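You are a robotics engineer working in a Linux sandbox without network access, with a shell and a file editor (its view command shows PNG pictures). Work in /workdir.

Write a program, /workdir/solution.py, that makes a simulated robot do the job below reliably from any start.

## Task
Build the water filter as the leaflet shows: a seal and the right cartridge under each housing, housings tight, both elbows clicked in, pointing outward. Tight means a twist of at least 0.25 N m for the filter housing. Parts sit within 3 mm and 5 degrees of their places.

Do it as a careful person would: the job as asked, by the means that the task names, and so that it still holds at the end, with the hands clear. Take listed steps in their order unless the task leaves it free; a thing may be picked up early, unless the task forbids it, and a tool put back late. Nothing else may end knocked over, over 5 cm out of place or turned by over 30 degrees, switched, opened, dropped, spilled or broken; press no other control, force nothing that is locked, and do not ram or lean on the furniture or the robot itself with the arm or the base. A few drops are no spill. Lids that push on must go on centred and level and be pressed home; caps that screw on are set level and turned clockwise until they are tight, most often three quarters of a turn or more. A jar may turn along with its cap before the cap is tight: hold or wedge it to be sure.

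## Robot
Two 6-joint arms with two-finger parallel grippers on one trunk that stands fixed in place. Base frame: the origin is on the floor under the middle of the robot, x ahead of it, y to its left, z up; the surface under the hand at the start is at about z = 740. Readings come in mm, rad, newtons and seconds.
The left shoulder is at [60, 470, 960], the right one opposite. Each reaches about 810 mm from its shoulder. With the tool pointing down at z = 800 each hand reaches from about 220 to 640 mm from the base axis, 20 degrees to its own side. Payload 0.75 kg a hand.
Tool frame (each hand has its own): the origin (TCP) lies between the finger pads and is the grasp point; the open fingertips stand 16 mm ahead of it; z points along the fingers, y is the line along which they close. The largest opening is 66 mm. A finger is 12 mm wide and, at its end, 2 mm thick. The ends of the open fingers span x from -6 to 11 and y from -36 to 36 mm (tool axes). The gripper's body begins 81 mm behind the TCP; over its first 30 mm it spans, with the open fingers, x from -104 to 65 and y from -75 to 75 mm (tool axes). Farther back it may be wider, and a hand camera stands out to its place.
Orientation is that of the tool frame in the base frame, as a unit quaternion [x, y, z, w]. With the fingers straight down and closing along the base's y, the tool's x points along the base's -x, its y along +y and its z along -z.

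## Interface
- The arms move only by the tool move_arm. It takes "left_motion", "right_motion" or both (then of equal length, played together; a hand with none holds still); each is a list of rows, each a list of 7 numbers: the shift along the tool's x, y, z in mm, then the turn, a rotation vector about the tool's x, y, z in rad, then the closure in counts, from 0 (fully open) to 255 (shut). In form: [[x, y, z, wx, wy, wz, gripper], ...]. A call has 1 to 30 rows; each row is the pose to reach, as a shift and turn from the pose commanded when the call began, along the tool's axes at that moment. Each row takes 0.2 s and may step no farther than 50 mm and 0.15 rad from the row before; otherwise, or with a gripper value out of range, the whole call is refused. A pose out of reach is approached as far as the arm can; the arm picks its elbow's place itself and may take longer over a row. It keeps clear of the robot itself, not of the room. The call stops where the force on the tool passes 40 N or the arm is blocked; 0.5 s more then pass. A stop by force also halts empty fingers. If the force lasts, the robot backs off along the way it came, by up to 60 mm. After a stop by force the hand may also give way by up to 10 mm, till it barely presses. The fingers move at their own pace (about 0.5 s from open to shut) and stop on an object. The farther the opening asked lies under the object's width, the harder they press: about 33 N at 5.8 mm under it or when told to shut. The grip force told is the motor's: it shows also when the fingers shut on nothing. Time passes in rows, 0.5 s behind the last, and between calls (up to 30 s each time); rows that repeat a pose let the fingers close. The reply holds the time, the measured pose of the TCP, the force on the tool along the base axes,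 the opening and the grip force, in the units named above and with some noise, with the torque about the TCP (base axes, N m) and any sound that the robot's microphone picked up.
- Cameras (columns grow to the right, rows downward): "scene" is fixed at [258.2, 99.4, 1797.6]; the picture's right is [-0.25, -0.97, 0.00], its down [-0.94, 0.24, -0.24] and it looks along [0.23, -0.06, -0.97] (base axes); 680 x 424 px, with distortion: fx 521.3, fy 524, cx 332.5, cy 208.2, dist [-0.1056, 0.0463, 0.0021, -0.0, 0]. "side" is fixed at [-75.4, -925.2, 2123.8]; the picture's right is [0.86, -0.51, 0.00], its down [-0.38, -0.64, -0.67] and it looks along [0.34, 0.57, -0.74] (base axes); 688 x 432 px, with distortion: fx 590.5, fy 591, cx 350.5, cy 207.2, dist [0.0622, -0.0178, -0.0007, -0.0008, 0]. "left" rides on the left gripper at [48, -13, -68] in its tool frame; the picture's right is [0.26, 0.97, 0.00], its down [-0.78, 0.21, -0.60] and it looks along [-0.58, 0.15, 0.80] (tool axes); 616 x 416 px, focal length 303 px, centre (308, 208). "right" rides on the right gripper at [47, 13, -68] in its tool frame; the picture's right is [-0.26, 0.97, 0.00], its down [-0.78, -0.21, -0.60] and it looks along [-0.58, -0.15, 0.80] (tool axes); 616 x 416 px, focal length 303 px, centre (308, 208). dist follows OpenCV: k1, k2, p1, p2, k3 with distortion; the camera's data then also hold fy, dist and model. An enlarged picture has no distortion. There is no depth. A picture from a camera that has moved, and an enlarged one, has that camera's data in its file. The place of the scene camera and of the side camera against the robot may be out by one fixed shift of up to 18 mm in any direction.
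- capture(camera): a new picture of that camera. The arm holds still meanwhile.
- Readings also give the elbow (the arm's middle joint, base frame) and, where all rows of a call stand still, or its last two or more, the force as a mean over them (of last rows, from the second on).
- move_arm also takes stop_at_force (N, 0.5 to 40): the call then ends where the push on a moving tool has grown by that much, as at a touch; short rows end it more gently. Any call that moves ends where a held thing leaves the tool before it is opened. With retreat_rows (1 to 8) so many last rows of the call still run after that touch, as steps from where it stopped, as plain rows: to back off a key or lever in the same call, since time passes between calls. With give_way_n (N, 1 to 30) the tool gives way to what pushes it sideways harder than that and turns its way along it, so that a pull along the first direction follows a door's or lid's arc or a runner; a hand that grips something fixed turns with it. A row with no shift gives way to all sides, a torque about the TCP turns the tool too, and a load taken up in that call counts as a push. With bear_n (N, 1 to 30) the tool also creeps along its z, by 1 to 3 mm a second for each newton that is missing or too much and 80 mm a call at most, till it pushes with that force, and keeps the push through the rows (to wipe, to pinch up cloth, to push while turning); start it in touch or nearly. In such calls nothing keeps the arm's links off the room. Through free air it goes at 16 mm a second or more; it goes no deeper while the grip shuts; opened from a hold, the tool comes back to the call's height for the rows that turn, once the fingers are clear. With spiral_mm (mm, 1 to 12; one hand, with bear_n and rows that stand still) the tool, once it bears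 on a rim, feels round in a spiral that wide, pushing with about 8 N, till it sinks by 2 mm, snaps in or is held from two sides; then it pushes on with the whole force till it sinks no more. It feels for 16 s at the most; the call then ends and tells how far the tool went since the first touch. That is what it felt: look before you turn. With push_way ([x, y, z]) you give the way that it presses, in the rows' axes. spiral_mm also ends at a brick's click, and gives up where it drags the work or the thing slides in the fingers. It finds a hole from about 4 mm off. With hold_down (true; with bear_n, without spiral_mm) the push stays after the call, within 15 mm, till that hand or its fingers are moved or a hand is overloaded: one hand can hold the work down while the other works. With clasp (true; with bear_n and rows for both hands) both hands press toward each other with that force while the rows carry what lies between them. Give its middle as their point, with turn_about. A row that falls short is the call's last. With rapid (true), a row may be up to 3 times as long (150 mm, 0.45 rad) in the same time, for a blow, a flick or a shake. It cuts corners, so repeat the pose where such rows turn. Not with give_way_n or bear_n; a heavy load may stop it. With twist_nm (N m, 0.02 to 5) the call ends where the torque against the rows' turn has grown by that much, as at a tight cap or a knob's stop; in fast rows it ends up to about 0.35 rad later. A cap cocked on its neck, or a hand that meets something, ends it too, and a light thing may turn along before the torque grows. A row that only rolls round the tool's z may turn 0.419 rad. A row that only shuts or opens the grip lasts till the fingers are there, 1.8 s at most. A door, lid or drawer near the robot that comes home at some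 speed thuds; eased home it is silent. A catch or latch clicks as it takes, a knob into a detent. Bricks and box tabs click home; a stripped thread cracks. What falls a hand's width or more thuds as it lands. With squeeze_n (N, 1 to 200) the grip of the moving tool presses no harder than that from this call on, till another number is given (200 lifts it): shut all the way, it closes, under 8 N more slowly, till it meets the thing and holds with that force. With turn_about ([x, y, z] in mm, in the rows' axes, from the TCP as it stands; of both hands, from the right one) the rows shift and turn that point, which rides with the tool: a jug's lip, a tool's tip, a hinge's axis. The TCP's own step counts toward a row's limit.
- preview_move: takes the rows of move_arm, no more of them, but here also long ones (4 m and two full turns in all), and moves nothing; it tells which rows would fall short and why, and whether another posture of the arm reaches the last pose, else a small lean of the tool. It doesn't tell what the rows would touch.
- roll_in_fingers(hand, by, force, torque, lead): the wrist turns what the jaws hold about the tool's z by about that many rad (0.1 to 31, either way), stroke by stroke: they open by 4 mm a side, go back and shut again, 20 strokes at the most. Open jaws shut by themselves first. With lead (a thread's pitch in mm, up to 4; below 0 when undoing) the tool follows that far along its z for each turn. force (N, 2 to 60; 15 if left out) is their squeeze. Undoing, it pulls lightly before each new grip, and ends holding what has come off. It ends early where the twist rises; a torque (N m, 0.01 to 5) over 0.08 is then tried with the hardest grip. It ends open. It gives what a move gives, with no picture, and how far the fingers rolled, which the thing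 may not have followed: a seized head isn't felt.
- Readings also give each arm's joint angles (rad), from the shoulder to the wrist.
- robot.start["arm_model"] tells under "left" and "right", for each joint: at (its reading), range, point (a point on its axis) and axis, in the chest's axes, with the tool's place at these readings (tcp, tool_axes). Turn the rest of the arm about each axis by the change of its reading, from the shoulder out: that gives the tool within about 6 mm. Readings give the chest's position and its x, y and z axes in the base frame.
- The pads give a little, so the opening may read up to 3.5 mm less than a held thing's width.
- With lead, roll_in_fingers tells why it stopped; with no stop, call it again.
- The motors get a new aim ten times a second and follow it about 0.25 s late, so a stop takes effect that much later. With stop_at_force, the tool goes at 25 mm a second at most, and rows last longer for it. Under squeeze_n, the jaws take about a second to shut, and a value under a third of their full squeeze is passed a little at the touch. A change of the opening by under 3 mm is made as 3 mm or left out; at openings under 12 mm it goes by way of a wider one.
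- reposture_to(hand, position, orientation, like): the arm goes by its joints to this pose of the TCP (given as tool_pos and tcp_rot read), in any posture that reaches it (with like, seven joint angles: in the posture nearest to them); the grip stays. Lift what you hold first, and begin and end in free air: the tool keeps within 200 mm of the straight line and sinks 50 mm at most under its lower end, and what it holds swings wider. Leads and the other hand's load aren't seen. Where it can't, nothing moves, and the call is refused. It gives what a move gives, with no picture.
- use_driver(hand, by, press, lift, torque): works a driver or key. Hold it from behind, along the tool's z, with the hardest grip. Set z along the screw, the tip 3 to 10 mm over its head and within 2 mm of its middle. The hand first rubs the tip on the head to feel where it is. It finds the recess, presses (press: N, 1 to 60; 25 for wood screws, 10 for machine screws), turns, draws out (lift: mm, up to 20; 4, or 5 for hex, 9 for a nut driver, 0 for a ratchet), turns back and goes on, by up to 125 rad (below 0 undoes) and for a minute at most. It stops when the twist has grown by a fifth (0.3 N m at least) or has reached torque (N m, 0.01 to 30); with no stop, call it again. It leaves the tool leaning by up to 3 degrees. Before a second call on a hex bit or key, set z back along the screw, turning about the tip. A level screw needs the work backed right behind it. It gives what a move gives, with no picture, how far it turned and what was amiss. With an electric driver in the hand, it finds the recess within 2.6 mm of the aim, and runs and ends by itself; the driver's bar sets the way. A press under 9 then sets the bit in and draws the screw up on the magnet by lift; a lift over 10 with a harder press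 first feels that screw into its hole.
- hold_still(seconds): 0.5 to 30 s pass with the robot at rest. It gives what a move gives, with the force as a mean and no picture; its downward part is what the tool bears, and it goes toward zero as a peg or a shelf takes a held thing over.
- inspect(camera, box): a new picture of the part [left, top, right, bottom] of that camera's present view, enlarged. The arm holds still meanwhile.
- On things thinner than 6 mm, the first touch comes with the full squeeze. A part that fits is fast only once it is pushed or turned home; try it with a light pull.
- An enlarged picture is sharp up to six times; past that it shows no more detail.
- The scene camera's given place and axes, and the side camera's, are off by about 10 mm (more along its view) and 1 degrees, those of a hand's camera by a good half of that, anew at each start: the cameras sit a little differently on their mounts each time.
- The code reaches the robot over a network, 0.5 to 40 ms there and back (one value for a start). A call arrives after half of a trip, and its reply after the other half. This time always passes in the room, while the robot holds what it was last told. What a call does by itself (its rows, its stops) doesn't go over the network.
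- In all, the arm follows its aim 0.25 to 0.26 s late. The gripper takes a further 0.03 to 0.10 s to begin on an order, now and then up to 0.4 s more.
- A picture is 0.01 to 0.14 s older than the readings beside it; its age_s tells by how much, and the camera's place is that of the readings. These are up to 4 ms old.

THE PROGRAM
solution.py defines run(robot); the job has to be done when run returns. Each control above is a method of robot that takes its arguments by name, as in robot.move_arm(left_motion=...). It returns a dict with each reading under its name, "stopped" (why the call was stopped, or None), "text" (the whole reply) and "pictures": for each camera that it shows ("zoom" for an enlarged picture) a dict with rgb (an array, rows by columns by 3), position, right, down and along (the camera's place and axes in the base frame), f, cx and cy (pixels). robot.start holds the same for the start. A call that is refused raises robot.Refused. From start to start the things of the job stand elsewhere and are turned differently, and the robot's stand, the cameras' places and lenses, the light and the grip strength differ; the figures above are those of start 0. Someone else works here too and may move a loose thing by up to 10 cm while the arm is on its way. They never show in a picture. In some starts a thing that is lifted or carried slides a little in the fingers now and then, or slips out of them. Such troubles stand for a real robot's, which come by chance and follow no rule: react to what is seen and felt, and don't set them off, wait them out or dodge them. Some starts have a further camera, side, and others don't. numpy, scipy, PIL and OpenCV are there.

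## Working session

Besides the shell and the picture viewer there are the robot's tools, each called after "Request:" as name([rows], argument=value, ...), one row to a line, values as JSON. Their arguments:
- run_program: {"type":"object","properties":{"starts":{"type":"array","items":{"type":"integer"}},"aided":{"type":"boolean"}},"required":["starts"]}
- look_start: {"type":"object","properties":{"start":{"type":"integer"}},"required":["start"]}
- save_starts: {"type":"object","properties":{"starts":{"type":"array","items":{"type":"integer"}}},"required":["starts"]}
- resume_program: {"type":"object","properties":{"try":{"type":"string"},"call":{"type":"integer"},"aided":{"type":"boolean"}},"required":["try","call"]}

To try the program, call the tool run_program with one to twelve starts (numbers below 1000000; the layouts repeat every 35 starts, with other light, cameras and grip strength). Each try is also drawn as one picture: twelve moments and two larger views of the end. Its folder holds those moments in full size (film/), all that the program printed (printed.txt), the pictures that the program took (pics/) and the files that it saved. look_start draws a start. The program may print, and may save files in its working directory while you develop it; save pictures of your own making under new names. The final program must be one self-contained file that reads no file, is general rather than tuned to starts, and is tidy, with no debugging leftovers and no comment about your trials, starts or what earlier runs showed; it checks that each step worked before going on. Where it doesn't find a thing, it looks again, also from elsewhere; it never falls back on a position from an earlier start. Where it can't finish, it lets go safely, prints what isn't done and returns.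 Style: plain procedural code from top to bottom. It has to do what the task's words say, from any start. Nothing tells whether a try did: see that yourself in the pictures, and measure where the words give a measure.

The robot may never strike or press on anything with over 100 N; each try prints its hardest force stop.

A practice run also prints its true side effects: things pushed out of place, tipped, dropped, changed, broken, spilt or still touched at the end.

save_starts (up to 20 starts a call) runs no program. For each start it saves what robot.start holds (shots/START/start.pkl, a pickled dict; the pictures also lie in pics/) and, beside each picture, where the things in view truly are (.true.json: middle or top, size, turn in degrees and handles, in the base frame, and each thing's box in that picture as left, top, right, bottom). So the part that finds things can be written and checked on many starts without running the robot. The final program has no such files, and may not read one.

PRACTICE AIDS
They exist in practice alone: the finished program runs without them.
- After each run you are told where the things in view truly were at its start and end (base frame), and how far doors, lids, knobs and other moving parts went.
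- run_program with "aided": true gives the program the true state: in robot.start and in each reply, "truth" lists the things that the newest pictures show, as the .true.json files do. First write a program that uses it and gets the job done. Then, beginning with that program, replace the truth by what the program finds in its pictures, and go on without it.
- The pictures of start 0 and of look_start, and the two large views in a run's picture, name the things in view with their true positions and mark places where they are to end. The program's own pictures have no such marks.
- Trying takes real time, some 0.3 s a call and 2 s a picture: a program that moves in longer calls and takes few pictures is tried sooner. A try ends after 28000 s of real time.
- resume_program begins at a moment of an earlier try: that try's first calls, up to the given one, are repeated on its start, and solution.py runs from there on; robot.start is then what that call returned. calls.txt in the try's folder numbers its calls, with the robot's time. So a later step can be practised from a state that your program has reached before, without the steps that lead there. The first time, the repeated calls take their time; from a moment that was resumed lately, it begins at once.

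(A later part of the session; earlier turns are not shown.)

```bash
cd /workdir && cat src/60_calibration.py src/65_survey.py src/70_grasps.py
```

```text
# ---------------------------------------------------------------- calibration

def masked(job, view, but=()):
    """Notes in the view what the arms and the known things, but these, hide."""
    view.hidden = np.full(view.rgb.shape[:2], 1e4, np.float32)
    for thing in job.parts + [f for f in job.fixtures if f.kind is LEAFLET]:
        if thing.T is not None and not any(thing is t for t in but):
            hide_behind(view, thing.T, thing.kind.model.pieces)
    for arm in job.arms.values():
        T = tool(arm)
        for side in (-1, 1):
            sections = [finger_section(z, arm.width, side) for z in (16, -15, -30, -40, -47, -54, -61, -68, -76)]
            hide_behind(view, T, [np.vstack(pair) for pair in zip(sections, sections[1:])])
        centres, radii = arm_balls(arm, joints(arm))
        for centre, radius in zip(apply(inv(view.T), centres), radii):
            if centre[2] > 3 * radius:
                u = np.clip(pixel(view, centre), -5000, 5000).astype(int)
                cv2.circle(view.hidden, u.tolist(), int(1.2 * radius * view.f[0] / centre[2]), float(centre[2]), -1)
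    return view


def hand_view(job, arm):
    picture = job.robot.capture(camera=arm.hand)["pictures"][arm.hand]
    return as_view(picture, tool(arm) @ arm.mount)


def find_mount(arm, view):
    """Measures from the fingers' edges in a view how the camera sits on the gripper."""
    model, place = finger_model(arm.width), np.eye(4)
    view = Record(**{**vars(view), "T": arm.nominal_mount, "hidden": None})
    covariance = doubt(place, view.T, 6, 0.01)
    starts = [best_start(view, model, [place], pose(grid((18, 18, 4), 2) + [0, 0, z]), 3) for z in (-12, -4, 4, 12)]
    fit = max((fit_pose([view], model, T, covariance, prior=place) for T in starts), key=lambda fit: fit.share)
    if fit.share > max(0.7, arm.mount_share):
        arm.mount_share = fit.share
        arm.mount = arm.finger_mount = inv(fit.T) @ view.T


def find_manifold_in(job, view):
    """Fit of the manifold in a hand camera's view, or None."""
    T, eye = job.manifold.T, view.T[:3, 3]
    turns = Rotation.from_rotvec(grid((0.2, 0.2, 0.08), (0.012, 0.012, 0.04)) @ view.T[:3, :3].T).as_matrix()
    starts = [T, best_start(view, MANIFOLD, [T], pose(eye - turns @ eye, turns), 2.0)]
    fit = max((fit_pose([view], MANIFOLD, S, doubt(S, view.T, 30, 0.08), (12, 10, 8, 6, 4, 3, 2, 1.5, 1.2, 1.2))
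               for S in starts), key=lambda fit: fit.share * fit.count)
    return fit if fit.share > 0.7 and fit.count > 110 else None


def calibrate(job):
    """Solves for the manifold's place, the joints' offsets and the mounts from all sightings."""
    arms = list(job.arms.values())
    start = job.manifold.T

    def unpack(x):
        manifold = pose(start[:3, 3] + x[:3], spin(2, x[3]) @ start[:3, :3])
        return manifold, {arm.hand: (y[:6], arm.finger_mount @ twist(y[6:]))
                          for arm, y in zip(arms, x[4:].reshape(2, 12))}

    def errors(x):
        manifold, own = unpack(x)
        rows = [x / spread]
        for s in job.sightings:
            offsets, mount = own[s.hand]
            rows.append(s.weight @ difference(forward(s.hand, s.read + offsets) @ mount @ s.manifold, manifold))
        return np.concatenate(rows)

    spread = np.r_[30, 30, 0.01, 0.02, np.tile(np.repeat([0.045, 0.5, 0.003], [6, 3, 3]), 2)]
    x = np.zeros(28)
    for _ in range(3):
        e = errors(x)
        J = np.stack([(errors(x + step) - e) * 1e3 for step in np.diag(spread * 1e-3)], 1)
        x -= spread * np.linalg.lstsq(J, e, rcond=None)[0]
    manifold, own = unpack(x)
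    for arm in arms:
        arm.offsets, arm.mount = own[arm.hand]
    move = manifold @ inv(start)
    job.scene = move @ job.scene
    for thing in job.fixtures + job.parts:
        if thing.T is not None:
            thing.T = move @ thing.T


def sight_manifold(job, arm):
    """Takes a picture of the manifold and adds it to the calibration; tells whether that worked."""
    view = hand_view(job, arm)
    if arm.mount_share < 0.95:
        find_mount(arm, view)
        view.T = tool(arm) @ arm.mount
    fit = find_manifold_in(job, masked(job, view))
    if fit is None:
        return False
    covariance = 0.5 * np.linalg.inv(fit.info) + doubt(fit.T, tool(arm), 0.35, 0.002)
    job.sightings.append(Record(hand=arm.hand, read=arm.read, manifold=inv(view.T) @ fit.T,
                                weight=np.linalg.inv(np.linalg.cholesky(covariance))))
    calibrate(job)
    return True


def viewpoints(job, arm, target, distances, tilts, room=30, over=0.38):
    """Reachable postures in which the hand camera has the target so far over the picture's middle."""
    toward = heading(target - shoulder(arm.hand))
    R = np.array([tool_axes(tilt, toward + swing, roll) for tilt in tilts for swing in np.linspace(-1.2, 1.2, 7)
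                  for roll in fan(4)])
    ahead = arm.mount[:3, :3] @ unit([0, -over, 1])
    T = np.concatenate([pose(target - R @ (arm.mount[:3, 3] + d * ahead), R) for d in distances])
    q = inverse(arm.hand, T)
    q = q[slack(q) > 0.1]
    return q[travel_room(job, arm, q) > room] if len(q) else q


def calibrate_arm(job, arm, count=6):
    """Looks at the manifold from postures as unlike each other as can be."""
    taken = []
    for _ in range(2 * count):
        seen = sum(s.hand == arm.hand for s in job.sightings)
        if seen >= count:
            break
        target = apply(job.manifold.T, [0, -30 * SIDE[arm.hand], 0])
        if seen:
            q = viewpoints(job, arm, target, (200, 260, 320), (0.15, 0.5, 0.85))
        else:
            q = viewpoints(job, arm, target, (340, 380), (0.3, 0.5), 55)
        if seen:
            choice = q[norm((q[:, None] - taken) * [2, 2, 2, 1, 1.5, 0.5]).min(1).argmax()]
        else:
            choice = q[np.argsort(np.abs(q[:, 3]) + np.abs(q[:, 5]))[3 * len(taken) % len(q)]]
        taken.append(choice)
        if travel(job, arm, choice):
            sight_manifold(job, arm)
    return sum(s.hand == arm.hand for s in job.sightings) >= count - 1


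# ---------------------------------------------------------------- survey of the table

def make_thing(kind):
    """A thing whose pose T is yet to be found.

    Also noted: its pose before the last close look, its likeliest place, and the looks and grasps that failed.
    """
    return Record(kind=kind, T=None, former=None, studied=False, fast=False, hint=None, not_at=[], failed=[])


def make_job(robot):
    job = Record(robot=robot, arms={hand: make_arm(hand, robot.start) for hand in SIDE}, sightings=[], scene=None,
                 manifold=make_thing(BASE), parts=[make_thing(kind) for kind in PARTS])
    job.fixtures = [job.manifold, make_thing(LEAFLET), make_thing(BOARD)]
    for arm in job.arms.values():
        view = as_view(robot.start["pictures"][arm.hand])
        arm.nominal_mount = arm.finger_mount = arm.mount = inv(tool(arm)) @ view.T
        arm.mount_share = 0.0
        find_mount(arm, view)
    return job


def park(job, arm):
    """Takes an arm out of the way; tells whether it got there."""
    if np.abs(joints(arm) - parked(arm.hand)).max() < 0.15 or travel(job, arm, parked(arm.hand)):
        return True
    follow(job, arm, [withdrawn(arm, joints(arm), 30, 40)], pace=0.4)
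    return travel(job, arm, parked(arm.hand))


def find_manifold(job, view):
    """Finds the manifold in the scene camera's view, and sets that camera's pose by it."""
    fits = scan(view, BASE, [500, 0], (160, 260), count=3)
    if not fits or fits[0].score < 0.4:
        return False
    T = pose([*fits[0].T[:2, 3], TABLE + DECK], spin(2, heading(fits[0].T[:3, 0])))
    fit = fit_pose([view], MANIFOLD, T, doubt(T, view.T, 15, 0.015), (4, 3, 2, 1.5, 1.2, 1.2))
    job.scene = view.T = T @ inv(fit.T) @ view.T
    ports = [sample(channel(view, "red"), project(view, apply(T, circle(8, 1.4) + [0, y, 0]))).mean()
             for y in (PORT, -PORT)]
    job.manifold.T = T @ pose(R=spin(2, np.pi * (ports[0] < ports[1])))
    return True


def search(job, view, centre, reach):
    """Looks in a view, within reach (x, y) of the centre, for everything whose place isn't known."""
    for thing in job.fixtures[1:] + job.parts:
        if thing.T is None:
            kind = thing.kind
            supports = [f for f in job.fixtures if f.T is not None and kind in PARTS]
            twins = [middle(t) for t in job.parts if t.kind is kind and t.T is not None]
            best, thing.former, thing.studied = 0.0, None, False
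            for fit in scan(masked(job, view), kind, centre, reach, supports):
                place = apply(fit.T, kind.middle)
                merit = fit.score * 0.5 ** sum(norm(place - wrong) < 25 for wrong in thing.not_at)
                if merit > best and all(norm(place - twin) > 30 for twin in twins):
                    likely = merit > 0.4 and (kind not in PARTS or room_for(job, thing, fit.T) > -8)
                    best, thing.hint, thing.T = merit, place, fit.T if likely else None


def shows(view, kind, T):
    fit = fit_pose([view], kind.model, T, rest_doubt(kind, T, 4), (5, 4, 3, 2, 1.5, 1.2))
    return likeness(view, kind, fit.T) > 0.3 and norm(apply(fit.T, kind.middle) - apply(T, kind.middle)) < 10


def is_gone(job, view, thing):
    """Whether the view has the thing's place in sight and doesn't show the thing there.

    Far from the manifold the scene camera and the hands' cameras differ, so its former pose counts too.
    """
    masked(job, view, [thing])
    seen = apply(inv(view.T) @ thing.T, surface_points(thing.kind))
    u = pixel(view, seen)
    if np.mean(in_picture(view, u) & (sample(view.hidden, u) > seen[:, 2])) < 0.7:
        return False
    return not any(shows(view, thing.kind, T) for T in (thing.T, thing.former) if T is not None)


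def survey(job):
    """Parks the arms and brings the places of all loose things up to date with the scene camera."""
    for arm in job.arms.values():
        park(job, arm)
    view = table_view(job)
    for thing in job.fixtures[2:] + job.parts:
        if thing.T is not None and not (thing.fast or thing.studied) and is_gone(job, view, thing):
            thing.T = None
    search(job, view, WORK_AREA.mean(0), np.ptp(WORK_AREA, axis=0)[:2] / 2)


def look_around(job, things):
    """Searches the table piece by piece with the hands' cameras till one of these things is found."""
    spots = grid((120, 400, 0), (240, 200, 1)) + [0, 0, TABLE]
    for spot in np.vstack([spots + [x, 0, 0] for x in (380, 650)]):
        arm = job.arms["left" if spot[1] > 0 else "right"]
        park(job, other_arm(job, arm))
        q = viewpoints(job, arm, spot, (380, 440), (0.2, 0.5), 60, 0.2)
        if len(q) and travel(job, arm, q[norm(q - joints(arm)).argmin()]):
            search(job, hand_view(job, arm), spot, (200, 200))
        if any(thing.T is not None for thing in things):
            return


# ---------------------------------------------------------------- grasps and plans

BACK = 55.0      # from how far the fingers come in along their own axis
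REGRASP = 6.0    # what it costs to put a thing down on the way
ROLLS = (0.0, np.pi)


def make_grasp(point, R, contact, width, cost):
    """The tool, with axes R, has its contact point on this point of the thing."""
    return Record(T=pose(np.array(point, float) - R @ contact, R), contact=contact, width=width, cost=cost)


def body_grasps(width, heights):
    """Grasps across a round body; heights maps each height of the grasp to its cost."""
    return [make_grasp([0, 0, z], tool_axes(tilt, 0, roll), [PAD, 0, 3], width, cost + 0.5 * (roll > 0))
            for z, cost in heights.items() for tilt in np.radians(np.arange(0, 141, 10)) for roll in ROLLS
            if z + 55 * (tilt > 1) > 80]


def seal_grasps():
    """Grasps by a seal's wall, with the lowest corner of the fingertips a little under its middle."""
    grasps = []
    for depth, cost in ((3.2, 0.0), (1.7, 2.0)):
        for tilt in np.radians(np.arange(0, 51, 10)):
            for roll in ROLLS:
                R = tool_axes(tilt, 0, roll)
                share = min(tilt / 0.6, 1)
                corner, lift = [PAD + 5 * np.cos(roll) * share, 0, 16], 5 * np.sin(tilt) * (1 - share)
                grasps += [make_grasp([0, side * 26.3, 2 - depth + lift], R, corner, 4.0,
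                                      cost + 0.5 * (roll > 0) + 4 * tilt ** 2 / depth) for side in (-1, 1)]
    return grasps


def elbow_grasps(step=10, skews=(-0.4, 0, 0.4), slants=np.zeros((1, 3))):
    """Grasps from either side of an elbow: from end to end of its branch or stem, or else across one of them.

    Skews turn the grasps across about their limb; slants (rotation vectors) set the others askew.
    """
    grasps, swap, contact = [], spin(1, np.pi / 2), [PAD, 0, 11.7]
    for side, roll in product((np.pi / 2, -np.pi / 2), ROLLS):
        extra = 0.5 * (roll > 0)
        for tilt, slant in product(np.radians(np.arange(30, 151, step)), slants):
            R, cost = rot(slant) @ tool_axes(tilt, side, roll), extra + 12 * norm(slant)
            grasps += [make_grasp([8, 0, 18.1], R, contact, 34 + 4 * norm(slant), cost),
                       make_grasp([0, 0, 6.15], swap @ R, contact, 43.7, 1.5 + cost)]
        for tilt, skew in product(np.radians(np.arange(85, 146, 1.5 * step)), skews):
            R, S = tool_axes(tilt, side + skew, roll), swap @ tool_axes(np.pi - tilt, side + skew, roll)
            grasps += [make_grasp([0, 0, 3.5], R, contact, 18, 3.5 + extra),
                       make_grasp([16.5, 0, 18.1], S, contact, 15.7, 3 + extra)]
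    return grasps


def grasps_of(kind):
    if kind is SEAL:
        return seal_grasps()
    if kind is HOUSING:
        return body_grasps(55.2, {104: 0.0, 75: 1.0, 40: 1.5})
    return elbow_grasps() if kind in ELBOWS else body_grasps(41, {82: 0.0, 55: 1.5})


def opening_for(width):
    return np.minimum(OPEN, width + np.where(width < 10, 9, 14))


def stance_costs(job, arm, blocks, T, width, rise):
    """How awkward each tool pose is for taking or leaving a thing; infinite where it won't do.

    From each pose the tool has to get out both ways: back along its axis, and up by rise.
    """
    shape, T = T.shape[:-2], T.reshape(-1, 4, 4)
    openings = np.broadcast_to(opening_for(width), shape).ravel()
    cost = np.full(len(T), np.inf)
    chosen = np.flatnonzero((T[:, 2, 2] < -0.25) & (np.abs(T[:, 2, 1]) < 0.6))
    ways = np.stack([T[chosen], T[chosen] @ pose([0, 0, -BACK]), shifted(T[chosen], rise * UP)], 1)
    q = inverse(arm.hand, ways)
    good = (slack(q).min(1) > 0) & (np.ptp(q, axis=1).max(1) < 1.0)
    chosen, ways, q = chosen[good], ways[good], q[good]
    if len(chosen):
        fingers = finger_points(OPEN)
        at_tip = fingers[:, 2] > -5
        fingers = fingers + (openings[chosen, None, None] - OPEN) / 2 * np.sign(fingers) * [0, 1, 0]
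        tips = clearance(blocks, apply(ways[:, 0], fingers[:, at_tip]))
        rest = np.minimum(clearance(blocks, *arm_balls(arm, q)),
                          clearance(blocks, apply(ways, fingers[:, None, ~at_tip]))).min(1)
        cost[chosen] = np.where((tips > -1.5) & (rest > 2), (
            2 * np.maximum(1 - tips / 5, 0) + 8 * np.maximum(-tips, 0) + 5 * np.maximum(1 - rest / 16, 0) ** 2
            + 4 * np.maximum(1 - slack(q).min(1) / 0.25, 0) ** 2 + 10 * T[chosen, 2, 1] ** 2
            + 1.5 * (1 + T[chosen, 2, 2]) + 0.15 * q[:, 0, 3] ** 2 + 0.03 * q[:, 0, 5] ** 2), np.inf)
    return cost.reshape(shape)


def spins(count):
    return pose(R=spin(2, wrap(fan(count))))


def grasp_costs(job, thing, grasps, T, turns, rise=35, turn_cost=0.0):
    """For each hand and grasp, the cost of holding the thing at pose T, turned about its axis as suits best."""
    blocks = obstacles(job, [thing])
    poses = T @ turns @ np.array([g.T for g in grasps])[:, None]
    widths = np.array([[g.width] for g in grasps])
    return np.array([(stance_costs(job, arm, blocks, poses, widths, rise) + turn_cost).min(1)
                     for arm in job.arms.values()])


def stopovers(job, thing, rests=None):
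    """Poses on free parts of the table in which a thing may be put down on its way: at rest, or else as given."""
    spots = grid((60, 300, 0), 30) + np.r_[job.manifold.T[0, 3] - 175, 0, TABLE]
    blocks = obstacles(job, [thing])
    room = np.min([[np.min(norm(apply(part.T, cuboid(-part.half, part.half) * [1, t, 1])[:, :2] - spot[:2]))
                    for spot in spots] for part in blocks for t in (0, 0.5, 1)], 0)
    chosen = []
    for spot in spots[np.argsort(0.12 * np.abs(spots[:, 1]) - np.minimum(room, 130))]:
        if len(chosen) < 4 and all(norm(spot - other) > 100 for other in chosen):
            chosen.append(spot)
    if rests is None:
        rests = thing.kind.rests
        rests = rests[::2] if thing.kind in ELBOWS else rests[:1] + rests[1::len(rests) // 12 or 1]
    poses = [shifted(rest, spot * [1, 1, 0]) for spot in chosen for rest in rests]
    return [T for T in poses if room_for(job, thing, T) > 20]


def lowest(thing):
    return apply(thing.T, surface_points(thing.kind))[:, 2].min()


def above_table(thing):
    """The thing's pose, raised if as measured it would sink into the table."""
    return shifted(thing.T, max(0, TABLE - lowest(thing) - 0.3) * UP)


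def setback(thing, hand, grasp):
    """What speaks against a grasp from the tries that failed: the more, the more alike they were."""
    return sum((norm(grasp.T[:3, 3] - move.grasp.T[:3, 3]) < 12) * (abs(grasp.width - move.grasp.width) < 3)
               * (1.5 + 1.5 * (hand == move.arm.hand) + 1.5 * np.allclose(grasp.T, move.grasp.T))
               for move in thing.failed)


def pick_costs(job, thing, grasps, turns):
    """For each hand and grasp, the cost of taking the thing up from where it is."""
    own = np.array([[grasp.cost + setback(thing, hand, grasp) for grasp in grasps] for hand in job.arms])
    return own + grasp_costs(job, thing, grasps, above_table(thing), turns)


def cheapest_leg(job, grasps, costs, goals):
    """The leg for the least of the costs, which are given by goal, hand and grasp; or None."""
    if not np.isfinite(costs).any():
        return None
    k, h, g = np.unravel_index(costs.argmin(), costs.shape)
    return Record(arm=list(job.arms.values())[h], grasp=grasps[g], goal=goals[k], cost=costs.min())


def plan(job, thing, goal):
    """The first leg of the cheapest way to bring a thing to its goal, or None.

    A leg names the arm, the grasp and where the thing goes: the goal, or a stopover on the table.
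    """
    grasps = grasps_of(thing.kind)
    own = np.array([g.cost for g in grasps])
    free = spins(1 if thing.kind in ELBOWS else 36)
    first = pick_costs(job, thing, grasps, free)
    last = grasp_costs(job, thing, grasps, goal.T, spins(36), goal.stages[0], goal.turn_cost(36))
    stops = [table_goal(thing, T) for T in stopovers(job, thing)] if (first + last).min() > REGRASP + 2 else []
    rest = last[None]
    if stops:
        middles = np.array([grasp_costs(job, thing, grasps, stop.T, free[::2]) for stop in stops])
        onward = REGRASP + (middles + own + last).min((1, 2))
        onward = np.minimum(onward, REGRASP + (middles + own + (middles + onward[:, None, None]).min(0)).min((1, 2)))
        rest = np.concatenate([rest, middles + onward[:, None, None]])
    return cheapest_leg(job, grasps, first + rest, [goal] + stops)


def plan_shift(job, elbow):
    """A leg that moves an elbow that is hard to get at, just as it lies, to a free part of the table; or None."""
    grasps = elbow_grasps(5, np.linspace(-1.5, 1.5, 13), grid((0, 0.5, 0.4), (1, 0.25, 0.2)))
    first = pick_costs(job, elbow, grasps, spins(1))
    best = np.argsort(first.min(0))[:30]
    grasps = [grasps[k] for k in best]
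    as_it_lies = resting(elbow.T[:3, :3], elbow.kind.middle, middle(elbow)[2] - lowest(elbow), fan(8))
    stops = [table_goal(elbow, T) for T in stopovers(job, elbow, as_it_lies)]
    costs = np.array([first[:, best] + grasp_costs(job, elbow, grasps, stop.T, spins(1)) for stop in stops])
    return cheapest_leg(job, grasps, costs, stops)


def make_goal(T, stages, looks, slack, fixed=False, aimed=False):
    """Where a thing is to go, the heights over that pose by which it comes down, at how many of them it is
    measured, and how far over the pose it may stay.

    Unless fixed, it may be turned about its axis; if aimed, such a turn has to be made good later.
    """
    def turn_cost(count):
        turn = np.abs(wrap(fan(count)))
        return np.where(turn < 0.01, 0, np.inf if fixed else aimed * 1.5 * turn)
    return Record(T=T, stages=stages, looks=looks, slack=slack, turn_cost=turn_cost, final=looks > 0)


def table_goal(thing, T):
    return make_goal(shifted(T, 0.5 * UP), (35, -2), 0, 20, fixed=thing.kind in ELBOWS)


def best_stance(job, arm, thing, T, G, width, rise, turn_cost):
    """The best tool pose for the grasp G of a thing at pose T, turned about its axis; or None."""
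    poses = T @ spins(len(turn_cost)) @ G
    cost = stance_costs(job, arm, obstacles(job, [thing]), poses, width, rise) + turn_cost
    cost += 0.3 * np.abs(inverse(arm.hand, poses) - joints(arm)).max(1)
    return poses[cost.argmin()] if np.isfinite(cost.min()) else None
```

```bash
cd /workdir && cat src/80_handling.py src/85_housings.py
```

```text
# ---------------------------------------------------------------- close looks

def fit_near(view, kind, poses, moves, prior, covariance):
    """Fit of a thing in a close view, begun from the best of the poses after the best of the moves.

    What the thing's apparent size says of its distance is believed only in part.
    """
    ray = apply(prior, kind.middle) - view.T[:3, 3]
    pixels_per_mm = view.f[0] / norm(ray)
    start = best_start(view, kind.model, poses, moves, round(max(0.8, 0.7 * pixels_per_mm), 1))
    spreads = max(1.1, 0.45 * pixels_per_mm) * np.array([4, 3, 2, 1.5, 1.2, 1, 1])
    depth = np.r_[0.012 * ray, 0, 0, 0]
    loose = covariance + np.outer(depth, depth)
    fit = fit_pose([view], kind.model, start, loose, spreads, prior)
    fit.T = moved(prior, covariance @ np.linalg.solve(loose, difference(fit.T, prior)))
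    return fit


def is_good(fit):
    return fit.share > 0.5 and fit.count > 25


def hex_turns(kind, poses):
    """The poses, for a housing with its six-sided head turned in all the ways that look different."""
    return [T @ pose(R=spin(2, a)) for T in poses for a in fan(3 if kind is HOUSING else 1, np.pi / 3)]


def look_at_board(job, view):
    """Corrects the parts board's pose by what a close view shows of it."""
    board = job.fixtures[2]
    if board.T is not None:
        spreads = view.f[0] / norm(view.T[:3, 3] - board.T[:3, 3]) * np.array([6, 5, 4, 3, 2, 1.2, 0.8]) + 0.5
        fit = fit_pose([view], BOARD.model, board.T, doubt(board.T, board.T, [6, 6, 0.3], [1e-3, 1e-3, 0.03]), spreads)
        if is_good(fit):
            board.T = fit.T


def look_at(job, arm, thing):
    """Measures with the hand's camera where a thing rests; tells whether it is about where and as it was thought."""
    view = masked(job, hand_view(job, arm), [thing])
    look_at_board(job, view)
    kind, T = thing.kind, thing.T
    if kind in ELBOWS and not thing.studied:
        T = laid_flat(kind, T, job.fixtures)
    poses = [turned(T, spin(2, a), middle(thing)) for a in ((0,) if lean(T) < 0.5 else (-0.2, -0.1, 0, 0.1, 0.2))]
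    shallow = 1 + unit(middle(thing) - view.T[:3, 3])[2]
    covariance = rest_doubt(kind, T, 4 if kind in ELBOWS else 10) + doubt(T, np.eye(4), [0, 0, 5 * shallow], 0)
    fit = fit_near(view, kind, hex_turns(kind, poses), pose(grid((14, 14, 0), 2)), T, covariance)
    found = is_good(fit) and (thing.studied or fit.share > 0.7 or kind in CARTRIDGES + [HOUSING])
    if found:
        thing.former, thing.T = thing.T, fit.T
    return found or thing.studied and kind is HOUSING and fit.share > 0.25


def look_out(job, arm, target, thing, postures=(), afresh=False, steep=False):
    """Takes a free hand to where it has a clear view of the target; tells whether it got there.

    It keeps out of the way of the other arm, also in the postures that this is yet to take.
    """
    other = other_arm(job, arm)
    q = viewpoints(job, arm, target, (200, 260, 330, 420), (0.1, 0.4, 0.7), 30, 0.15)
    for posture in postures:
        q = q[apart(*arm_spheres(arm, q), other, posture) > 45] if len(q) else q
    if not len(q):
        return False
    rays = (forward(arm.hand, q) @ arm.mount)[:, :3, 3] - target
    points = target + unit(rays)[:, None] * np.linspace(35, norm(rays), 24).T[..., None]
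    bare = Record(**{**vars(other), "held": None})
    free = np.minimum(clearance(obstacles(job, [thing]), points, table=False), apart(points, 0, bare, joints(other)))
    across = np.abs(unit(rays) @ tool(other)[:3, 1]) if other.held else 1
    as_now = np.maximum(unit(rays) @ unit((tool(arm) @ arm.mount)[:3, 3] - target) - 0.8, 0) / 0.2
    slope = 10 * (0.93 - unit(rays)[:, 2]) if steep else 2 * (unit(rays)[:, 2] - 0.6)
    cost = (3 * np.maximum(1 - free / 25, 0) + 2 * (1 - across) + norm(rays) / 200 + 2.5 * afresh * as_now
            + 0.15 * np.abs(q - joints(arm)).max(1) + np.maximum(slope, 0))
    return any(travel(job, arm, posture) for posture in q[np.argsort(cost)[:3]])


def close_view(job, arm, points, but):
    """An enlarged view of these points by a hand's camera, set right by what it shows of the manifold."""
    whole = as_view(job.robot.start["pictures"][arm.hand], tool(arm) @ arm.mount)
    u, size = project(whole, points), np.array(whole.rgb.shape[1::-1])
    half = size / 2 * np.clip(((np.ptp(u, axis=0) + 40) / size).max(), 0.25, 1)
    centre = np.clip((u.min(0) + u.max(0)) / 2, half, size - half)
    view = masked(job, enlarge(job, arm.hand, np.r_[centre - half, centre + half], whole.T), but)
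    T = job.manifold.T
    hidden = view.hidden.copy()
    for thing in but:
        hide_behind(view, thing.T, thing.kind.model.pieces)
    spreads = view.f[0] / whole.f[0] * np.array([3, 2, 1.5, 1, 0.8]) + 0.5
    fit = fit_pose([view], MANIFOLD, T, doubt(T, view.T, 0.5, 0.004), spreads)
    if fit.share > 0.45 and fit.count > 25:
        view.T = T @ inv(fit.T) @ view.T
    view.hidden = hidden
    return view


def study(job, thing, centre):
    """Looks from two sides for a thing that may lie anyhow near the centre; tells whether it is there."""
    kind = thing.kind
    arm = min(job.arms.values(), key=lambda arm: norm(shoulder(arm.hand) - centre))
    park(job, other_arm(job, arm))
    size = norm(surface_points(kind) - kind.middle).max() + 20
    thing.T, views = None, []
    for k in range(2):
        if look_out(job, arm, centre, thing, afresh=k > 0, steep=k == 0):
            views.append(close_view(job, arm, centre + size * np.vstack([np.eye(3), -np.eye(3)]), []))
            look_at_board(job, views[-1])
    fit = fit_anyhow(views, kind, centre) if len(views) == 2 else None
    thing.studied = fit is not None and fit.share > 0.6 and fit.count > 80 and room_for(job, thing, fit.T) > -8
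    if thing.studied:
        thing.T = fit.T
    else:
        thing.not_at.append(centre)
    return thing.studied


def look_at_load(job, arm, goal):
    """Measures how the held thing sits in the fingers, with the camera of the hand that watches."""
    thing, T = arm.held, tool(arm)
    prior = thing.T = T @ arm.hold
    if goal.watcher is arm:
        view = masked(job, hand_view(job, arm), [thing])
    else:
        points = np.vstack([apply(prior, surface_points(thing.kind)), goal.T[:3, 3]])
        view = close_view(job, goal.watcher, points, [thing])
    pinch = T @ pose(arm.grasp.contact)
    poses = [turned(prior, rot(a * T[:3, 1]), pinch[:3, 3]) for a in (0, -0.08, 0.08, -0.2, 0.2, -0.4, 0.4)]
    covariance = doubt(prior, pinch, [4, 0.7, 4], [0.02, 0.15, 0.02])
    covariance += doubt(prior, prior, 0, [0, 0, 0.3 * (thing.kind is HOUSING)])
    fit = fit_near(view, thing.kind, poses, pose(grid((10, 0, 10), 2) @ T[:3, :3].T), prior, covariance)
    if is_good(fit):
        arm.hold = inv(T) @ fit.T
    return is_good(fit)


def is_at(part, seat):
    """Whether the part is on this seat, though perhaps not home yet."""
    return (part.T is not None and lean(part.T) < 0.12 and norm(part.T[:2, 3] - seat[:2, 3]) < 5
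            and abs(part.T[2, 3] - seat[2, 3]) < 14)


def fit_at_seat(view, kind, seat):
    """Fit of a part that was put on its seat, and may have stayed higher up or askew."""
    if kind in ELBOWS:
        hide_behind(view, seat, [lathe((11.5, -16), (11.5, 1))])
        poses = [seat @ pose([0, 0, 2], spin(2, a)) for a in fan(36)]
        start = best_start(view, kind.model, poses, pose(grid((3, 3, 3), 1.5)), 2.0)
        prior = unspun(poses[0], start)
        return fit_near(view, kind, [start], np.eye(4)[None], prior, doubt(prior, prior, 1.5, [0.03, 0.03, 0.3]))
    if kind is SEAL:
        hide_behind(view, seat, [lathe((23, 0), (23, BOSS - 2), (21.5, BOSS)), lathe((6, BOSS), (5, SPIGOT))])
    covariance = doubt(seat, seat, [1.5, 1.5, 5], [0.05, 0.05, 0.3] if kind is SEAL else [0.015, 0.015, 0.3])
    return fit_near(view, kind, hex_turns(kind, [seat]), pose(grid((2, 2, 8), 2) + [0, 0, 6]), seat, covariance)


def boss_is_bare(view, seat):
    """Whether the view shows nothing dark on top of the boss that a seal is to lie round."""
    points = apply(seat, np.vstack([circle(radius, BOSS, 48) for radius in (10, 13, 16, 19, 21)]))
    u = project(view, points)
    shown = sample(view.hidden, u) > apply(inv(view.T), points)[:, 2]
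    darkness = sample(channel(view, "black"), u)[shown]
    return shown.mean() > 0.7 and np.sum(darkness > np.median(darkness) + 0.65) < 3


def sight_on_seat(view, part, seat):
    """Takes the part's pose from a view of its seat; tells whether it shows clearly, an elbow not end on."""
    if part.kind is SEAL and not boss_is_bare(view, seat):
        return False
    fit = fit_at_seat(view, part.kind, seat)
    end_on = part.kind in ELBOWS and abs(unit(view.T[:3, 3] - apply(fit.T, part.kind.middle)) @ fit.T[:3, 0]) > 0.68
    clear = is_good(fit) and not end_on and fit.share > (0.8 if part.kind is SEAL else 0.6)
    if clear:
        part.T = fit.T
    return clear


def look_at_seat(job, part, seat):
    """Looks, if need be from several sides, how a part sits on its seat; tells whether it is there or close by."""
    points = apply(seat, surface_points(part.kind))
    arms = sorted(job.arms.values(), key=lambda arm: norm(tool(arm)[:3, 3] - seat[:3, 3]))
    part.T = seat
    for k, arm in enumerate([arms[0], arms[0], arms[1]]):
        if k:
            park(job, other_arm(job, arm))
        if (look_out(job, arm, points.mean(0), part, afresh=k > 0, steep=part.kind in ELBOWS)
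                and sight_on_seat(close_view(job, arm, points, [part]), part, seat)):
            return True
    return study(job, part, middle(part))


# ---------------------------------------------------------------- picking up and putting down

def holds(arm):
    return max(arm.grasp.width - 6, 1.5) < arm.width < arm.grasp.width + 4


def back_off(job, arm):
    trace(job, arm, [tool(arm) @ pose([0, 0, -d]) for d in (0.3 * BACK, BACK)], 0.4)


def lift(job, arm, height):
    """Raises the tool straight up."""
    trace(job, arm, [shifted(tool(arm), z * UP) for z in np.linspace(0, height, int(height / 20) + 2)[1:]], 0.3)


def come_before(job, arm, stance):
    """Brings the open hand to where it can go straight in to the stance; tells whether it got there."""
    park(job, other_arm(job, arm))
    if arm.width < OPEN - 2:
        set_opening(job, arm, OPEN)
    return stance is not None and travel(job, arm, inverse(arm.hand, stance @ pose([0, 0, -BACK])))


def take_hold(job, arm, thing, grasp, stance):
    """Goes in to the stance and shuts the fingers; tells whether they hold the thing."""
    arm.grasp, arm.closure = grasp, closure_for(opening_for(grasp.width))
    short = glide(job, arm, stance @ pose([0, 0, -0.8 * BACK]), stance, stall=9, tolerance=1.5)
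    if short < (3.5 if thing.kind is SEAL else 6.5):
        set_opening(job, arm, 0, squeeze_n=200)
        if holds(arm):
            arm.held, arm.hold = thing, inv(tool(arm)) @ thing.T
            thing.former, thing.studied = None, False
            arm.hold[1, 3] -= apply(inv(tool(arm)) @ stance, grasp.contact)[1]
            return True
    let_go(job, arm)
    return False


def let_go(job, arm):
    """Opens the fingers and backs off. A thing that has slipped out of them counts as lost."""
    if arm.held:
        arm.held.T = tool(arm) @ arm.hold if holds(arm) else None
    set_opening(job, arm, opening_for(arm.grasp.width))
    arm.held = None
    back_off(job, arm)
    set_opening(job, arm, OPEN)


def pick(job, thing, leg):
    """Takes a thing up with the leg's grasp; tells whether the hand holds it."""
    arm, grasp, before = leg.arm, leg.grasp, above_table(thing)
    stance = best_stance(job, arm, thing, before, grasp.T, grasp.width, 35, np.zeros(1 if thing.kind in ELBOWS else 72))
    if not come_before(job, arm, stance):
        return False
    if not look_at(job, arm, thing):
        study(job, thing, middle(thing))
        return False
    found = (thing.T if thing.kind in ELBOWS else unspun(thing.T, before)) @ inv(before) @ stance
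    if norm(difference(found, stance) * np.repeat([1, 50], 3)) > 14:
        return False
    if not take_hold(job, arm, thing, grasp, found):
        study(job, thing, middle(thing))
        return False
    lift(job, arm, 35)
    return True


def lower(job, arm, goal, stance):
    """Brings the held thing down by the goal's stages, watched where they say so; tells whether it got there."""
    for k, (high, low) in enumerate(zip(goal.stages, goal.stages[1:])):
        if k < goal.looks and not look_at_load(job, arm, goal) and goal.wary:
            return False
        levelled = unspun(goal.T, tool(arm) @ arm.hold) @ inv(arm.hold)
        if not holds(arm) or norm(difference(levelled, stance) * np.repeat([1, 100], 3)) > 20:
            return False
        step = 16 if high - low > 50 else 7 if high - low > 16 else 4
        over = low + glide(job, arm, shifted(levelled, high * UP), shifted(levelled, low * UP), step, max(step, 6),
                           np.inf if low == goal.stages[-1] else 0.6)
        if over > low + 7:
            break
    return over < goal.slack and holds(arm)


def set_down(job, arm, goal):
    """Brings the held thing down on the goal, in a few tries; tells whether it is there."""
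    thing, top = arm.held, goal.stages[0]
    for k in range(5 if goal.final else 1):
        stance = best_stance(job, arm, thing, goal.T, inv(arm.hold), arm.grasp.width, top, goal.turn_cost(72))
        if stance is None or not holds(arm):
            return False
        if not travel(job, arm, inverse(arm.hand, shifted(stance, top * UP))):
            park(job, other_arm(job, arm))
            continue
        goal.watcher, goal.wary = arm if thing.kind is SEAL and k == 0 else other_arm(job, arm), k < 3
        if goal.looks and goal.watcher is not arm:
            look_out(job, goal.watcher, goal.T[:3, 3] + 0.6 * top * UP, thing, [inverse(arm.hand, stance)], k > 0)
        if lower(job, arm, goal, stance):
            return True
        sunk = goal.T[2, 3] + top - (tool(arm) @ arm.hold)[2, 3]
        if sunk > 6 and holds(arm):
            lift(job, arm, sunk)
    return False


def put_aside(job, arm):
    """Gets rid of the held thing by putting it down on a free part of the table."""
    thing = arm.held
    park(job, other_arm(job, arm))
    for T in stopovers(job, thing):
        if not holds(arm) or set_down(job, arm, table_goal(thing, T)):
            break
    let_go(job, arm)


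# ---------------------------------------------------------------- screwing a housing on

THREAD_START, THREAD_END = 11.0, 4.0    # height of the housing's rim over the manifold's top
LEAD = 2.3                              # how far it sinks in one turn
NOTCH = np.radians(6)                   # step of a stroke
STIFF, TIGHT, AMPLE = 0.36, 0.47, 0.7   # twists in N m as read; the joints' friction makes up some 0.18 of them


def cone(job, arm, housing, T, turns):
    """The postures of tool pose T turned about the housing's axis, and the room that each has to spare."""
    centre = pose(housing.T[:3, 3])
    poses = centre @ pose(R=spin(2, turns)) @ inv(centre) @ T
    q = inverse(arm.hand, poses)
    blocks = obstacles(job, [housing])
    room = np.minimum(clearance(blocks, apply(poses, finger_points(OPEN))), clearance(blocks, *arm_balls(arm, q)) - 3)
    return q, np.minimum(room - 3, 100 * (slack(q) - 0.1))


def plan_stroke(job, housing):
    """The arm, and the tool pose with which the longest clockwise stroke begins; the stroke's length."""
    best = (-np.inf, None)
    turns = -NOTCH * np.arange(90)
    for arm in job.arms.values():
        for tilt in np.radians([10, 15, 20, 25, 30, 40]):
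            for roll in ROLLS:
                T = pose(housing.T[:3, 3]) @ make_grasp([0, 0, 110], tool_axes(tilt, 0, roll), [PAD, 0, 5], 0, 0).T
                q, spare = cone(job, arm, housing, T, turns)
                for k in np.flatnonzero(spare[:60] > 0):
                    count = min(run_length(spare[k:]), 25)
                    merit = count - 6 * tilt + 0.3 * min(spare[k:k + count].min(), 12) - 4 * np.ptp(q[k:k + count, 3])
                    if merit > best[0] and count > 3:
                        best = (merit, (arm, turned(T, spin(2, turns[k]), housing.T[:3, 3]), count))
    return best[1]


def stroke(job, arm, housing, count):
    """Turns the gripped housing clockwise by up to so many notches; returns the turn and whether it got stiff."""
    start = tool(arm)
    q, spare = cone(job, arm, housing, shifted(start, -2.5 * UP), -NOTCH * np.arange(1, count))
    count = run_length(spare + 4)
    stiff = count > 0 and (follow(job, arm, q[:count], twist_nm=0.23) or arm.wrench[5] > STIFF)
    return max(wrap(heading(start[:3, 1]) - heading(tool(arm)[:3, 1])), 0), stiff


def nip_up(job, arm, housing):
    """Turns the gripped housing on in small steps till the twist is ample; returns the greatest twist."""
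    most = 0.0
    for q in cone(job, arm, housing, tool(arm), -np.radians(1.5) * np.arange(1, 8))[0]:
        halted = follow(job, arm, [q], rest=2)
        most = max(most, arm.wrench[5])
        if halted or most > AMPLE:
            break
    return most


def screw_on(job, housing):
    """Screws a housing that stands on its thread down by strokes; tells whether it got tight.

    The strokes use a light grip that slips rather than strain the thread; the last bit takes the full grip.
    """
    found = plan_stroke(job, housing)
    if found is None:
        return False
    arm, start, count = found
    if not come_before(job, arm, start):
        return False
    glide(job, arm, start @ pose([0, 0, -0.8 * BACK]), start, 12, 8, 1.5)
    gone, stiff, tight, twists = 0.0, False, False, []
    while gone < 12 * np.pi and len(twists) < 8:
        set_opening(job, arm, 0, squeeze_n=200 if stiff else 24)
        if not 48 < arm.width < 60:
            break
        if stiff:
            twists.append(nip_up(job, arm, housing))
            turn, stiff = 0.1, twists[-1] > STIFF
            tight = twists[-1] > AMPLE or len(twists) > 1 and min(twists[-2:]) > TIGHT
        else:
            turn, stiff = stroke(job, arm, housing, count)
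        if tight:
            break
        set_opening(job, arm, OPEN)
        gone += max(turn, 0.3)
        start = shifted(start, -turn / (2 * np.pi) * LEAD * UP * (gone < 6 * np.pi))
        follow(job, arm, cone(job, arm, housing, start, -np.linspace(turn, 0, int(turn / 0.25) + 2))[0][1:])
    set_opening(job, arm, OPEN)
    back_off(job, arm)
    return tight
```

```bash
cd /workdir && cat src/88_elbows.py src/90_main.py
```

```text
# ---------------------------------------------------------------- clicking an elbow in
# An elbow swivels in its port only until it has clicked, so it is aimed first and pressed last.

AIMED = np.radians(3.5)
# Grasps cost the more, the less the hand's camera sees of the branch: from above, from the side or end on.
SWIVEL_GRASPS = [make_grasp([8 * (k % 2), 0, 18.1], tool_axes(tilt, k * np.pi / 2, roll), [PAD, 0, 10],
                            34 if k % 2 else 18, k % 2 if roll else 5 - 2 * (k % 2))
                 for k in range(4) for tilt in np.radians([20, 25, 30, 40, 50, 60]) for roll in ROLLS]


def off_aim(elbow, seat):
    """By how much the elbow has to be turned to point outward."""
    return wrap(heading(seat[:3, 0]) - heading(elbow.T[:3, 0]))


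def plan_swivel(job, elbow, seat):
    """The arm and grasp that can turn the elbow farthest toward its aim, and that turn; or None."""
    error = off_aim(elbow, seat)
    turns = np.linspace(0, error, int(abs(error) / NOTCH) + 2)
    poses = unspun(shifted(seat, 2 * UP), elbow.T) @ pose(R=spin(2, turns))
    blocks, best = obstacles(job, [elbow]), (np.inf, None)
    for arm in job.arms.values():
        for grasp in SWIVEL_GRASPS:
            costs = stance_costs(job, arm, blocks, poses @ grasp.T, grasp.width, 20)
            costs[1:][np.abs(np.diff(inverse(arm.hand, poses @ grasp.T), axis=0)).max(1) > 0.6] = np.inf
            costs = np.maximum.accumulate(costs) + 10 * np.abs(error - turns) + 4 * (turns != error) + grasp.cost
            costs[0] = np.inf
            cost = costs.min() + setback(elbow, arm.hand, grasp)
            if cost < best[0]:
                best = (cost, Record(arm=arm, grasp=grasp, turn=turns[costs.argmin()]))
    return best[1]


def is_loose(job, arm):
    """Tells by a light pull whether the gripped elbow still comes out of its port."""
    start = tool(arm)
    lift(job, arm, 7)
    return tool(arm)[2, 3] - start[2, 3] > 3.3


def swivel(job, arm, stance, centre, turn):
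    """Turns the gripped elbow about its port, step by step and a little lifted."""
    for angle in np.linspace(0, turn, int(abs(turn) / 0.2) + 3):
        T = turned(shifted(stance, 3 * UP), spin(2, angle), centre)
        if trace(job, arm, [T], 0.5, 0):
            return
        correct(arm, difference(T, tool(arm)))


def press_home(job, arm):
    """Presses the gripped elbow down, ever harder, till it clicks; tells whether it then stands a light pull."""
    for force in (7, 12, 16, 20, 24, 27, 30, 32, 34):
        if bear(job, arm, force * UP) or "snap" in job.report or not holds(arm):
            break
    follow(job, arm, [joints(arm)], 0.3)
    return holds(arm) and not is_loose(job, arm)


def pull_out(job, arm, goal):
    """Pulls an elbow that has clicked in pointing amiss out of its port, and sets it in again."""
    start = tool(arm)
    for force in range(6, 34, 3):
        halted = bear(job, arm, -force * UP)
        if halted or tool(arm)[2, 3] - start[2, 3] > 8:
            break
    follow(job, arm, [joints(arm)], 0.3)
    if tool(arm)[2, 3] - start[2, 3] < 8:
        return True
    lift(job, arm, 20)
    return set_down(job, arm, goal)


def click_in(job, elbow, seat, goal):
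    """Aims an elbow that stands in its port and clicks it in; tells whether it is fast and points outward."""
    measured, elbow.failed = False, []
    for _ in range(9):
        move = plan_swivel(job, elbow, seat) if is_at(elbow, seat) else None
        if move is None:
            return False
        arm, grasp, before = move.arm, move.grasp, unspun(shifted(seat, 2 * UP), elbow.T)
        elbow.failed.append(move)
        if not come_before(job, arm, before @ grasp.T):
            continue
        if not sight_on_seat(masked(job, hand_view(job, arm), [elbow]), elbow, seat) and not measured:
            measured = look_at_seat(job, elbow, seat)
            if not measured:
                return False
            continue
        elbow.T = unspun(pose(elbow.T[:3, 3]), elbow.T)
        error, as_planned = off_aim(elbow, seat), abs(off_aim(elbow, before)) < 0.2
        if as_planned and not take_hold(job, arm, elbow, grasp, elbow.T @ grasp.T):
            continue
        elbow.failed.pop()
        if not as_planned:
            continue
        stance, measured = tool(arm), False
        if not is_loose(job, arm):
            elbow.fast = abs(error) < AIMED
            if not elbow.fast and not pull_out(job, arm, goal):
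                put_aside(job, arm)
                return False
        else:
            swivel(job, arm, stance, elbow.T[:3, 3], np.clip(error, -abs(move.turn) - 0.2, abs(move.turn) + 0.2))
            elbow.fast = abs(error) < 2 * AIMED and press_home(job, arm)
        let_go(job, arm)
        if elbow.T is None:
            return False
        if elbow.fast:
            seen = sight_on_seat(masked(job, hand_view(job, arm), [elbow]), elbow, seat)
            if not seen and not look_at_seat(job, elbow, seat):
                return False
            if is_at(elbow, seat) and abs(off_aim(elbow, seat)) < AIMED:
                return True
    return False


# ---------------------------------------------------------------- the job

TRIES = 12      # for each step, stopovers included
AWKWARD = 28    # cost of a way, beyond which an elbow is first moved into the open


def list_steps(job):
    """The leaflet's steps in their order; the manifold's y axis points to its red inlet."""
    def step(stage, kind, y, z, place, turn=0.0):
        return Record(stage=stage, kind=kind, seat=job.manifold.T @ pose([0, y, z], spin(2, turn)), part=None, tries=0,
                      name=f"{kind.name} at the {place}")
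    stations = [(-PITCH, "outlet end"), (0, "middle"), (PITCH, "inlet end")]
    return ([step(0, SEAL, y, 0, place) for y, place in stations[::-1]]
            + [step(1, kind, y, BOSS, place) for kind, (y, place) in zip(CARTRIDGES[::-1], stations)]
            + [step(2, HOUSING, y, THREAD_END, place) for y, place in stations]
            + [step(3, ELBOWS[0], PORT, COLLAR, "inlet", np.pi / 2),
               step(3, ELBOWS[1], -PORT, COLLAR, "outlet", -np.pi / 2)])


def goal_of(step):
    """Where the fingers let go of the step's part."""
    if step.kind is SEAL:
        return make_goal(shifted(step.seat, (BOSS + 2.5) * UP), (30, 0), 1, 4)
    if step.kind is HOUSING:
        return make_goal(shifted(step.seat, (THREAD_START - THREAD_END) * UP), (130, 112, 10, -5), 3, 3.5)
    if step.kind in ELBOWS:
        return make_goal(shifted(step.seat, 5 * UP), (34, 21, 14, 0), 2, 5, aimed=True)
    return make_goal(step.seat, (42, 24, -2), 2, 13)


def is_on(part, step):
    return part.kind is step.kind and is_at(part, step.seat)


def is_home(part, step):
    error = difference(part.T, step.seat)
    return norm(error[:2]) < 2.8 and error[2] < 2.2 and lean(part.T) < 0.06


def carry(job, part, leg):
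    """Takes a part along one leg of its way; tells whether it was let go at the end of the whole way."""
    arm = leg.arm
    part.failed.append(leg)
    if not pick(job, part, leg):
        return False
    if not set_down(job, arm, leg.goal):
        put_aside(job, arm)
        return False
    part.failed.pop()
    if leg.goal.final and part.kind is HOUSING:
        part.T = leg.goal.T
        stroke(job, arm, part, 12)
    let_go(job, arm)
    if part.T is not None and not leg.goal.final and not look_at(job, arm, part):
        study(job, part, middle(part))
    return leg.goal.final


def fasten(job, part, step):
    """Finishes the step for a part that is on its seat; tells whether it is then as it should be."""
    if part.kind in ELBOWS:
        return click_in(job, part, step.seat, goal_of(step))
    tight = part.kind is not HOUSING or screw_on(job, part)
    home = look_at_seat(job, part, step.seat) and is_home(part, step) and tight
    part.fast = home and part.kind is HOUSING
    return home


def find_again(job, part, step):
    """Looks for a lost part where the scene camera had the best hint of it, on its seat, and then all over."""
    if not (part.hint is not None and study(job, part, part.hint) or look_at_seat(job, part, step.seat)):
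        look_around(job, [part])


def attempt(job, steps, step):
    """One try at a step: finds a part for it, moves that part on and, once it is there, fastens it."""
    spare = [p for p in job.parts if p.kind is step.kind and not any(p is s.part for s in steps)]
    for part in spare:
        if is_on(part, step) and fasten(job, part, step):
            step.part = part
            return
    free = [p for p in spare if p.T is not None and not any(is_on(p, s) for s in steps if s is not step)]
    if not free:
        lost = [p for p in spare if p.T is None]
        if lost:
            find_again(job, lost[0], step)
        return
    for part in sorted(free, key=lambda p: (not is_on(p, step), len(p.failed) // 2,
                                            norm(middle(p) - job.manifold.T[:3, 3]))):
        if part.kind in ELBOWS and not part.studied and room_for(job, part, part.T) < 18:
            if not study(job, part, middle(part)):
                return
        leg = None if is_on(part, step) and part.kind is HOUSING else plan(job, part, goal_of(step))
        if part.kind in ELBOWS and not is_on(part, step) and (leg is None or leg.cost > AWKWARD):
            leg = plan_shift(job, part) or leg
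        if leg is None and not part.studied and not is_on(part, step):
            study(job, part, middle(part))
        if leg is not None:
            if carry(job, part, leg):
                if part.T is None or part.kind is HOUSING:
                    part.T = goal_of(step).T
                step.part = part if fasten(job, part, step) else None
            return


def next_step(steps):
    """The step to try now; a later stage waits till the earlier ones are complete."""
    for step in steps:
        if step.part is not None and step.part.T is None:
            step.part = None
    todo = [s for s in steps if s.part is None]
    ready = [s for s in todo if s.stage == todo[0].stage and s.tries < TRIES]
    return min(ready, key=lambda s: s.tries // 4, default=None)


def set_up(job):
    """Clears the view, finds the things and calibrates both arms; tells whether all that worked."""
    for arm in job.arms.values():
        follow(job, arm, [joints(arm) - [0, 0.25, 0, 0, 0, 0], parked(arm.hand)])
    for _ in range(3):
        view = table_view(job)
        if find_manifold(job, view):
            search(job, view, WORK_AREA.mean(0), np.ptp(WORK_AREA, axis=0)[:2] / 2)
            return all(calibrate_arm(job, arm) and park(job, arm) for arm in job.arms.values())
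    return False


def run(robot):
    job = make_job(robot)
    if not set_up(job):
        print("Nothing is built: the manifold could not be measured.")
        return
    steps = list_steps(job)
    while True:
        survey(job)
        step = next_step(steps)
        if step is None:
            break
        step.tries += 1
        attempt(job, steps, step)
    missing = [step.name for step in steps if step.part is None]
    print("Not done: " + "; ".join(missing) if missing else "The filter is built.")
```

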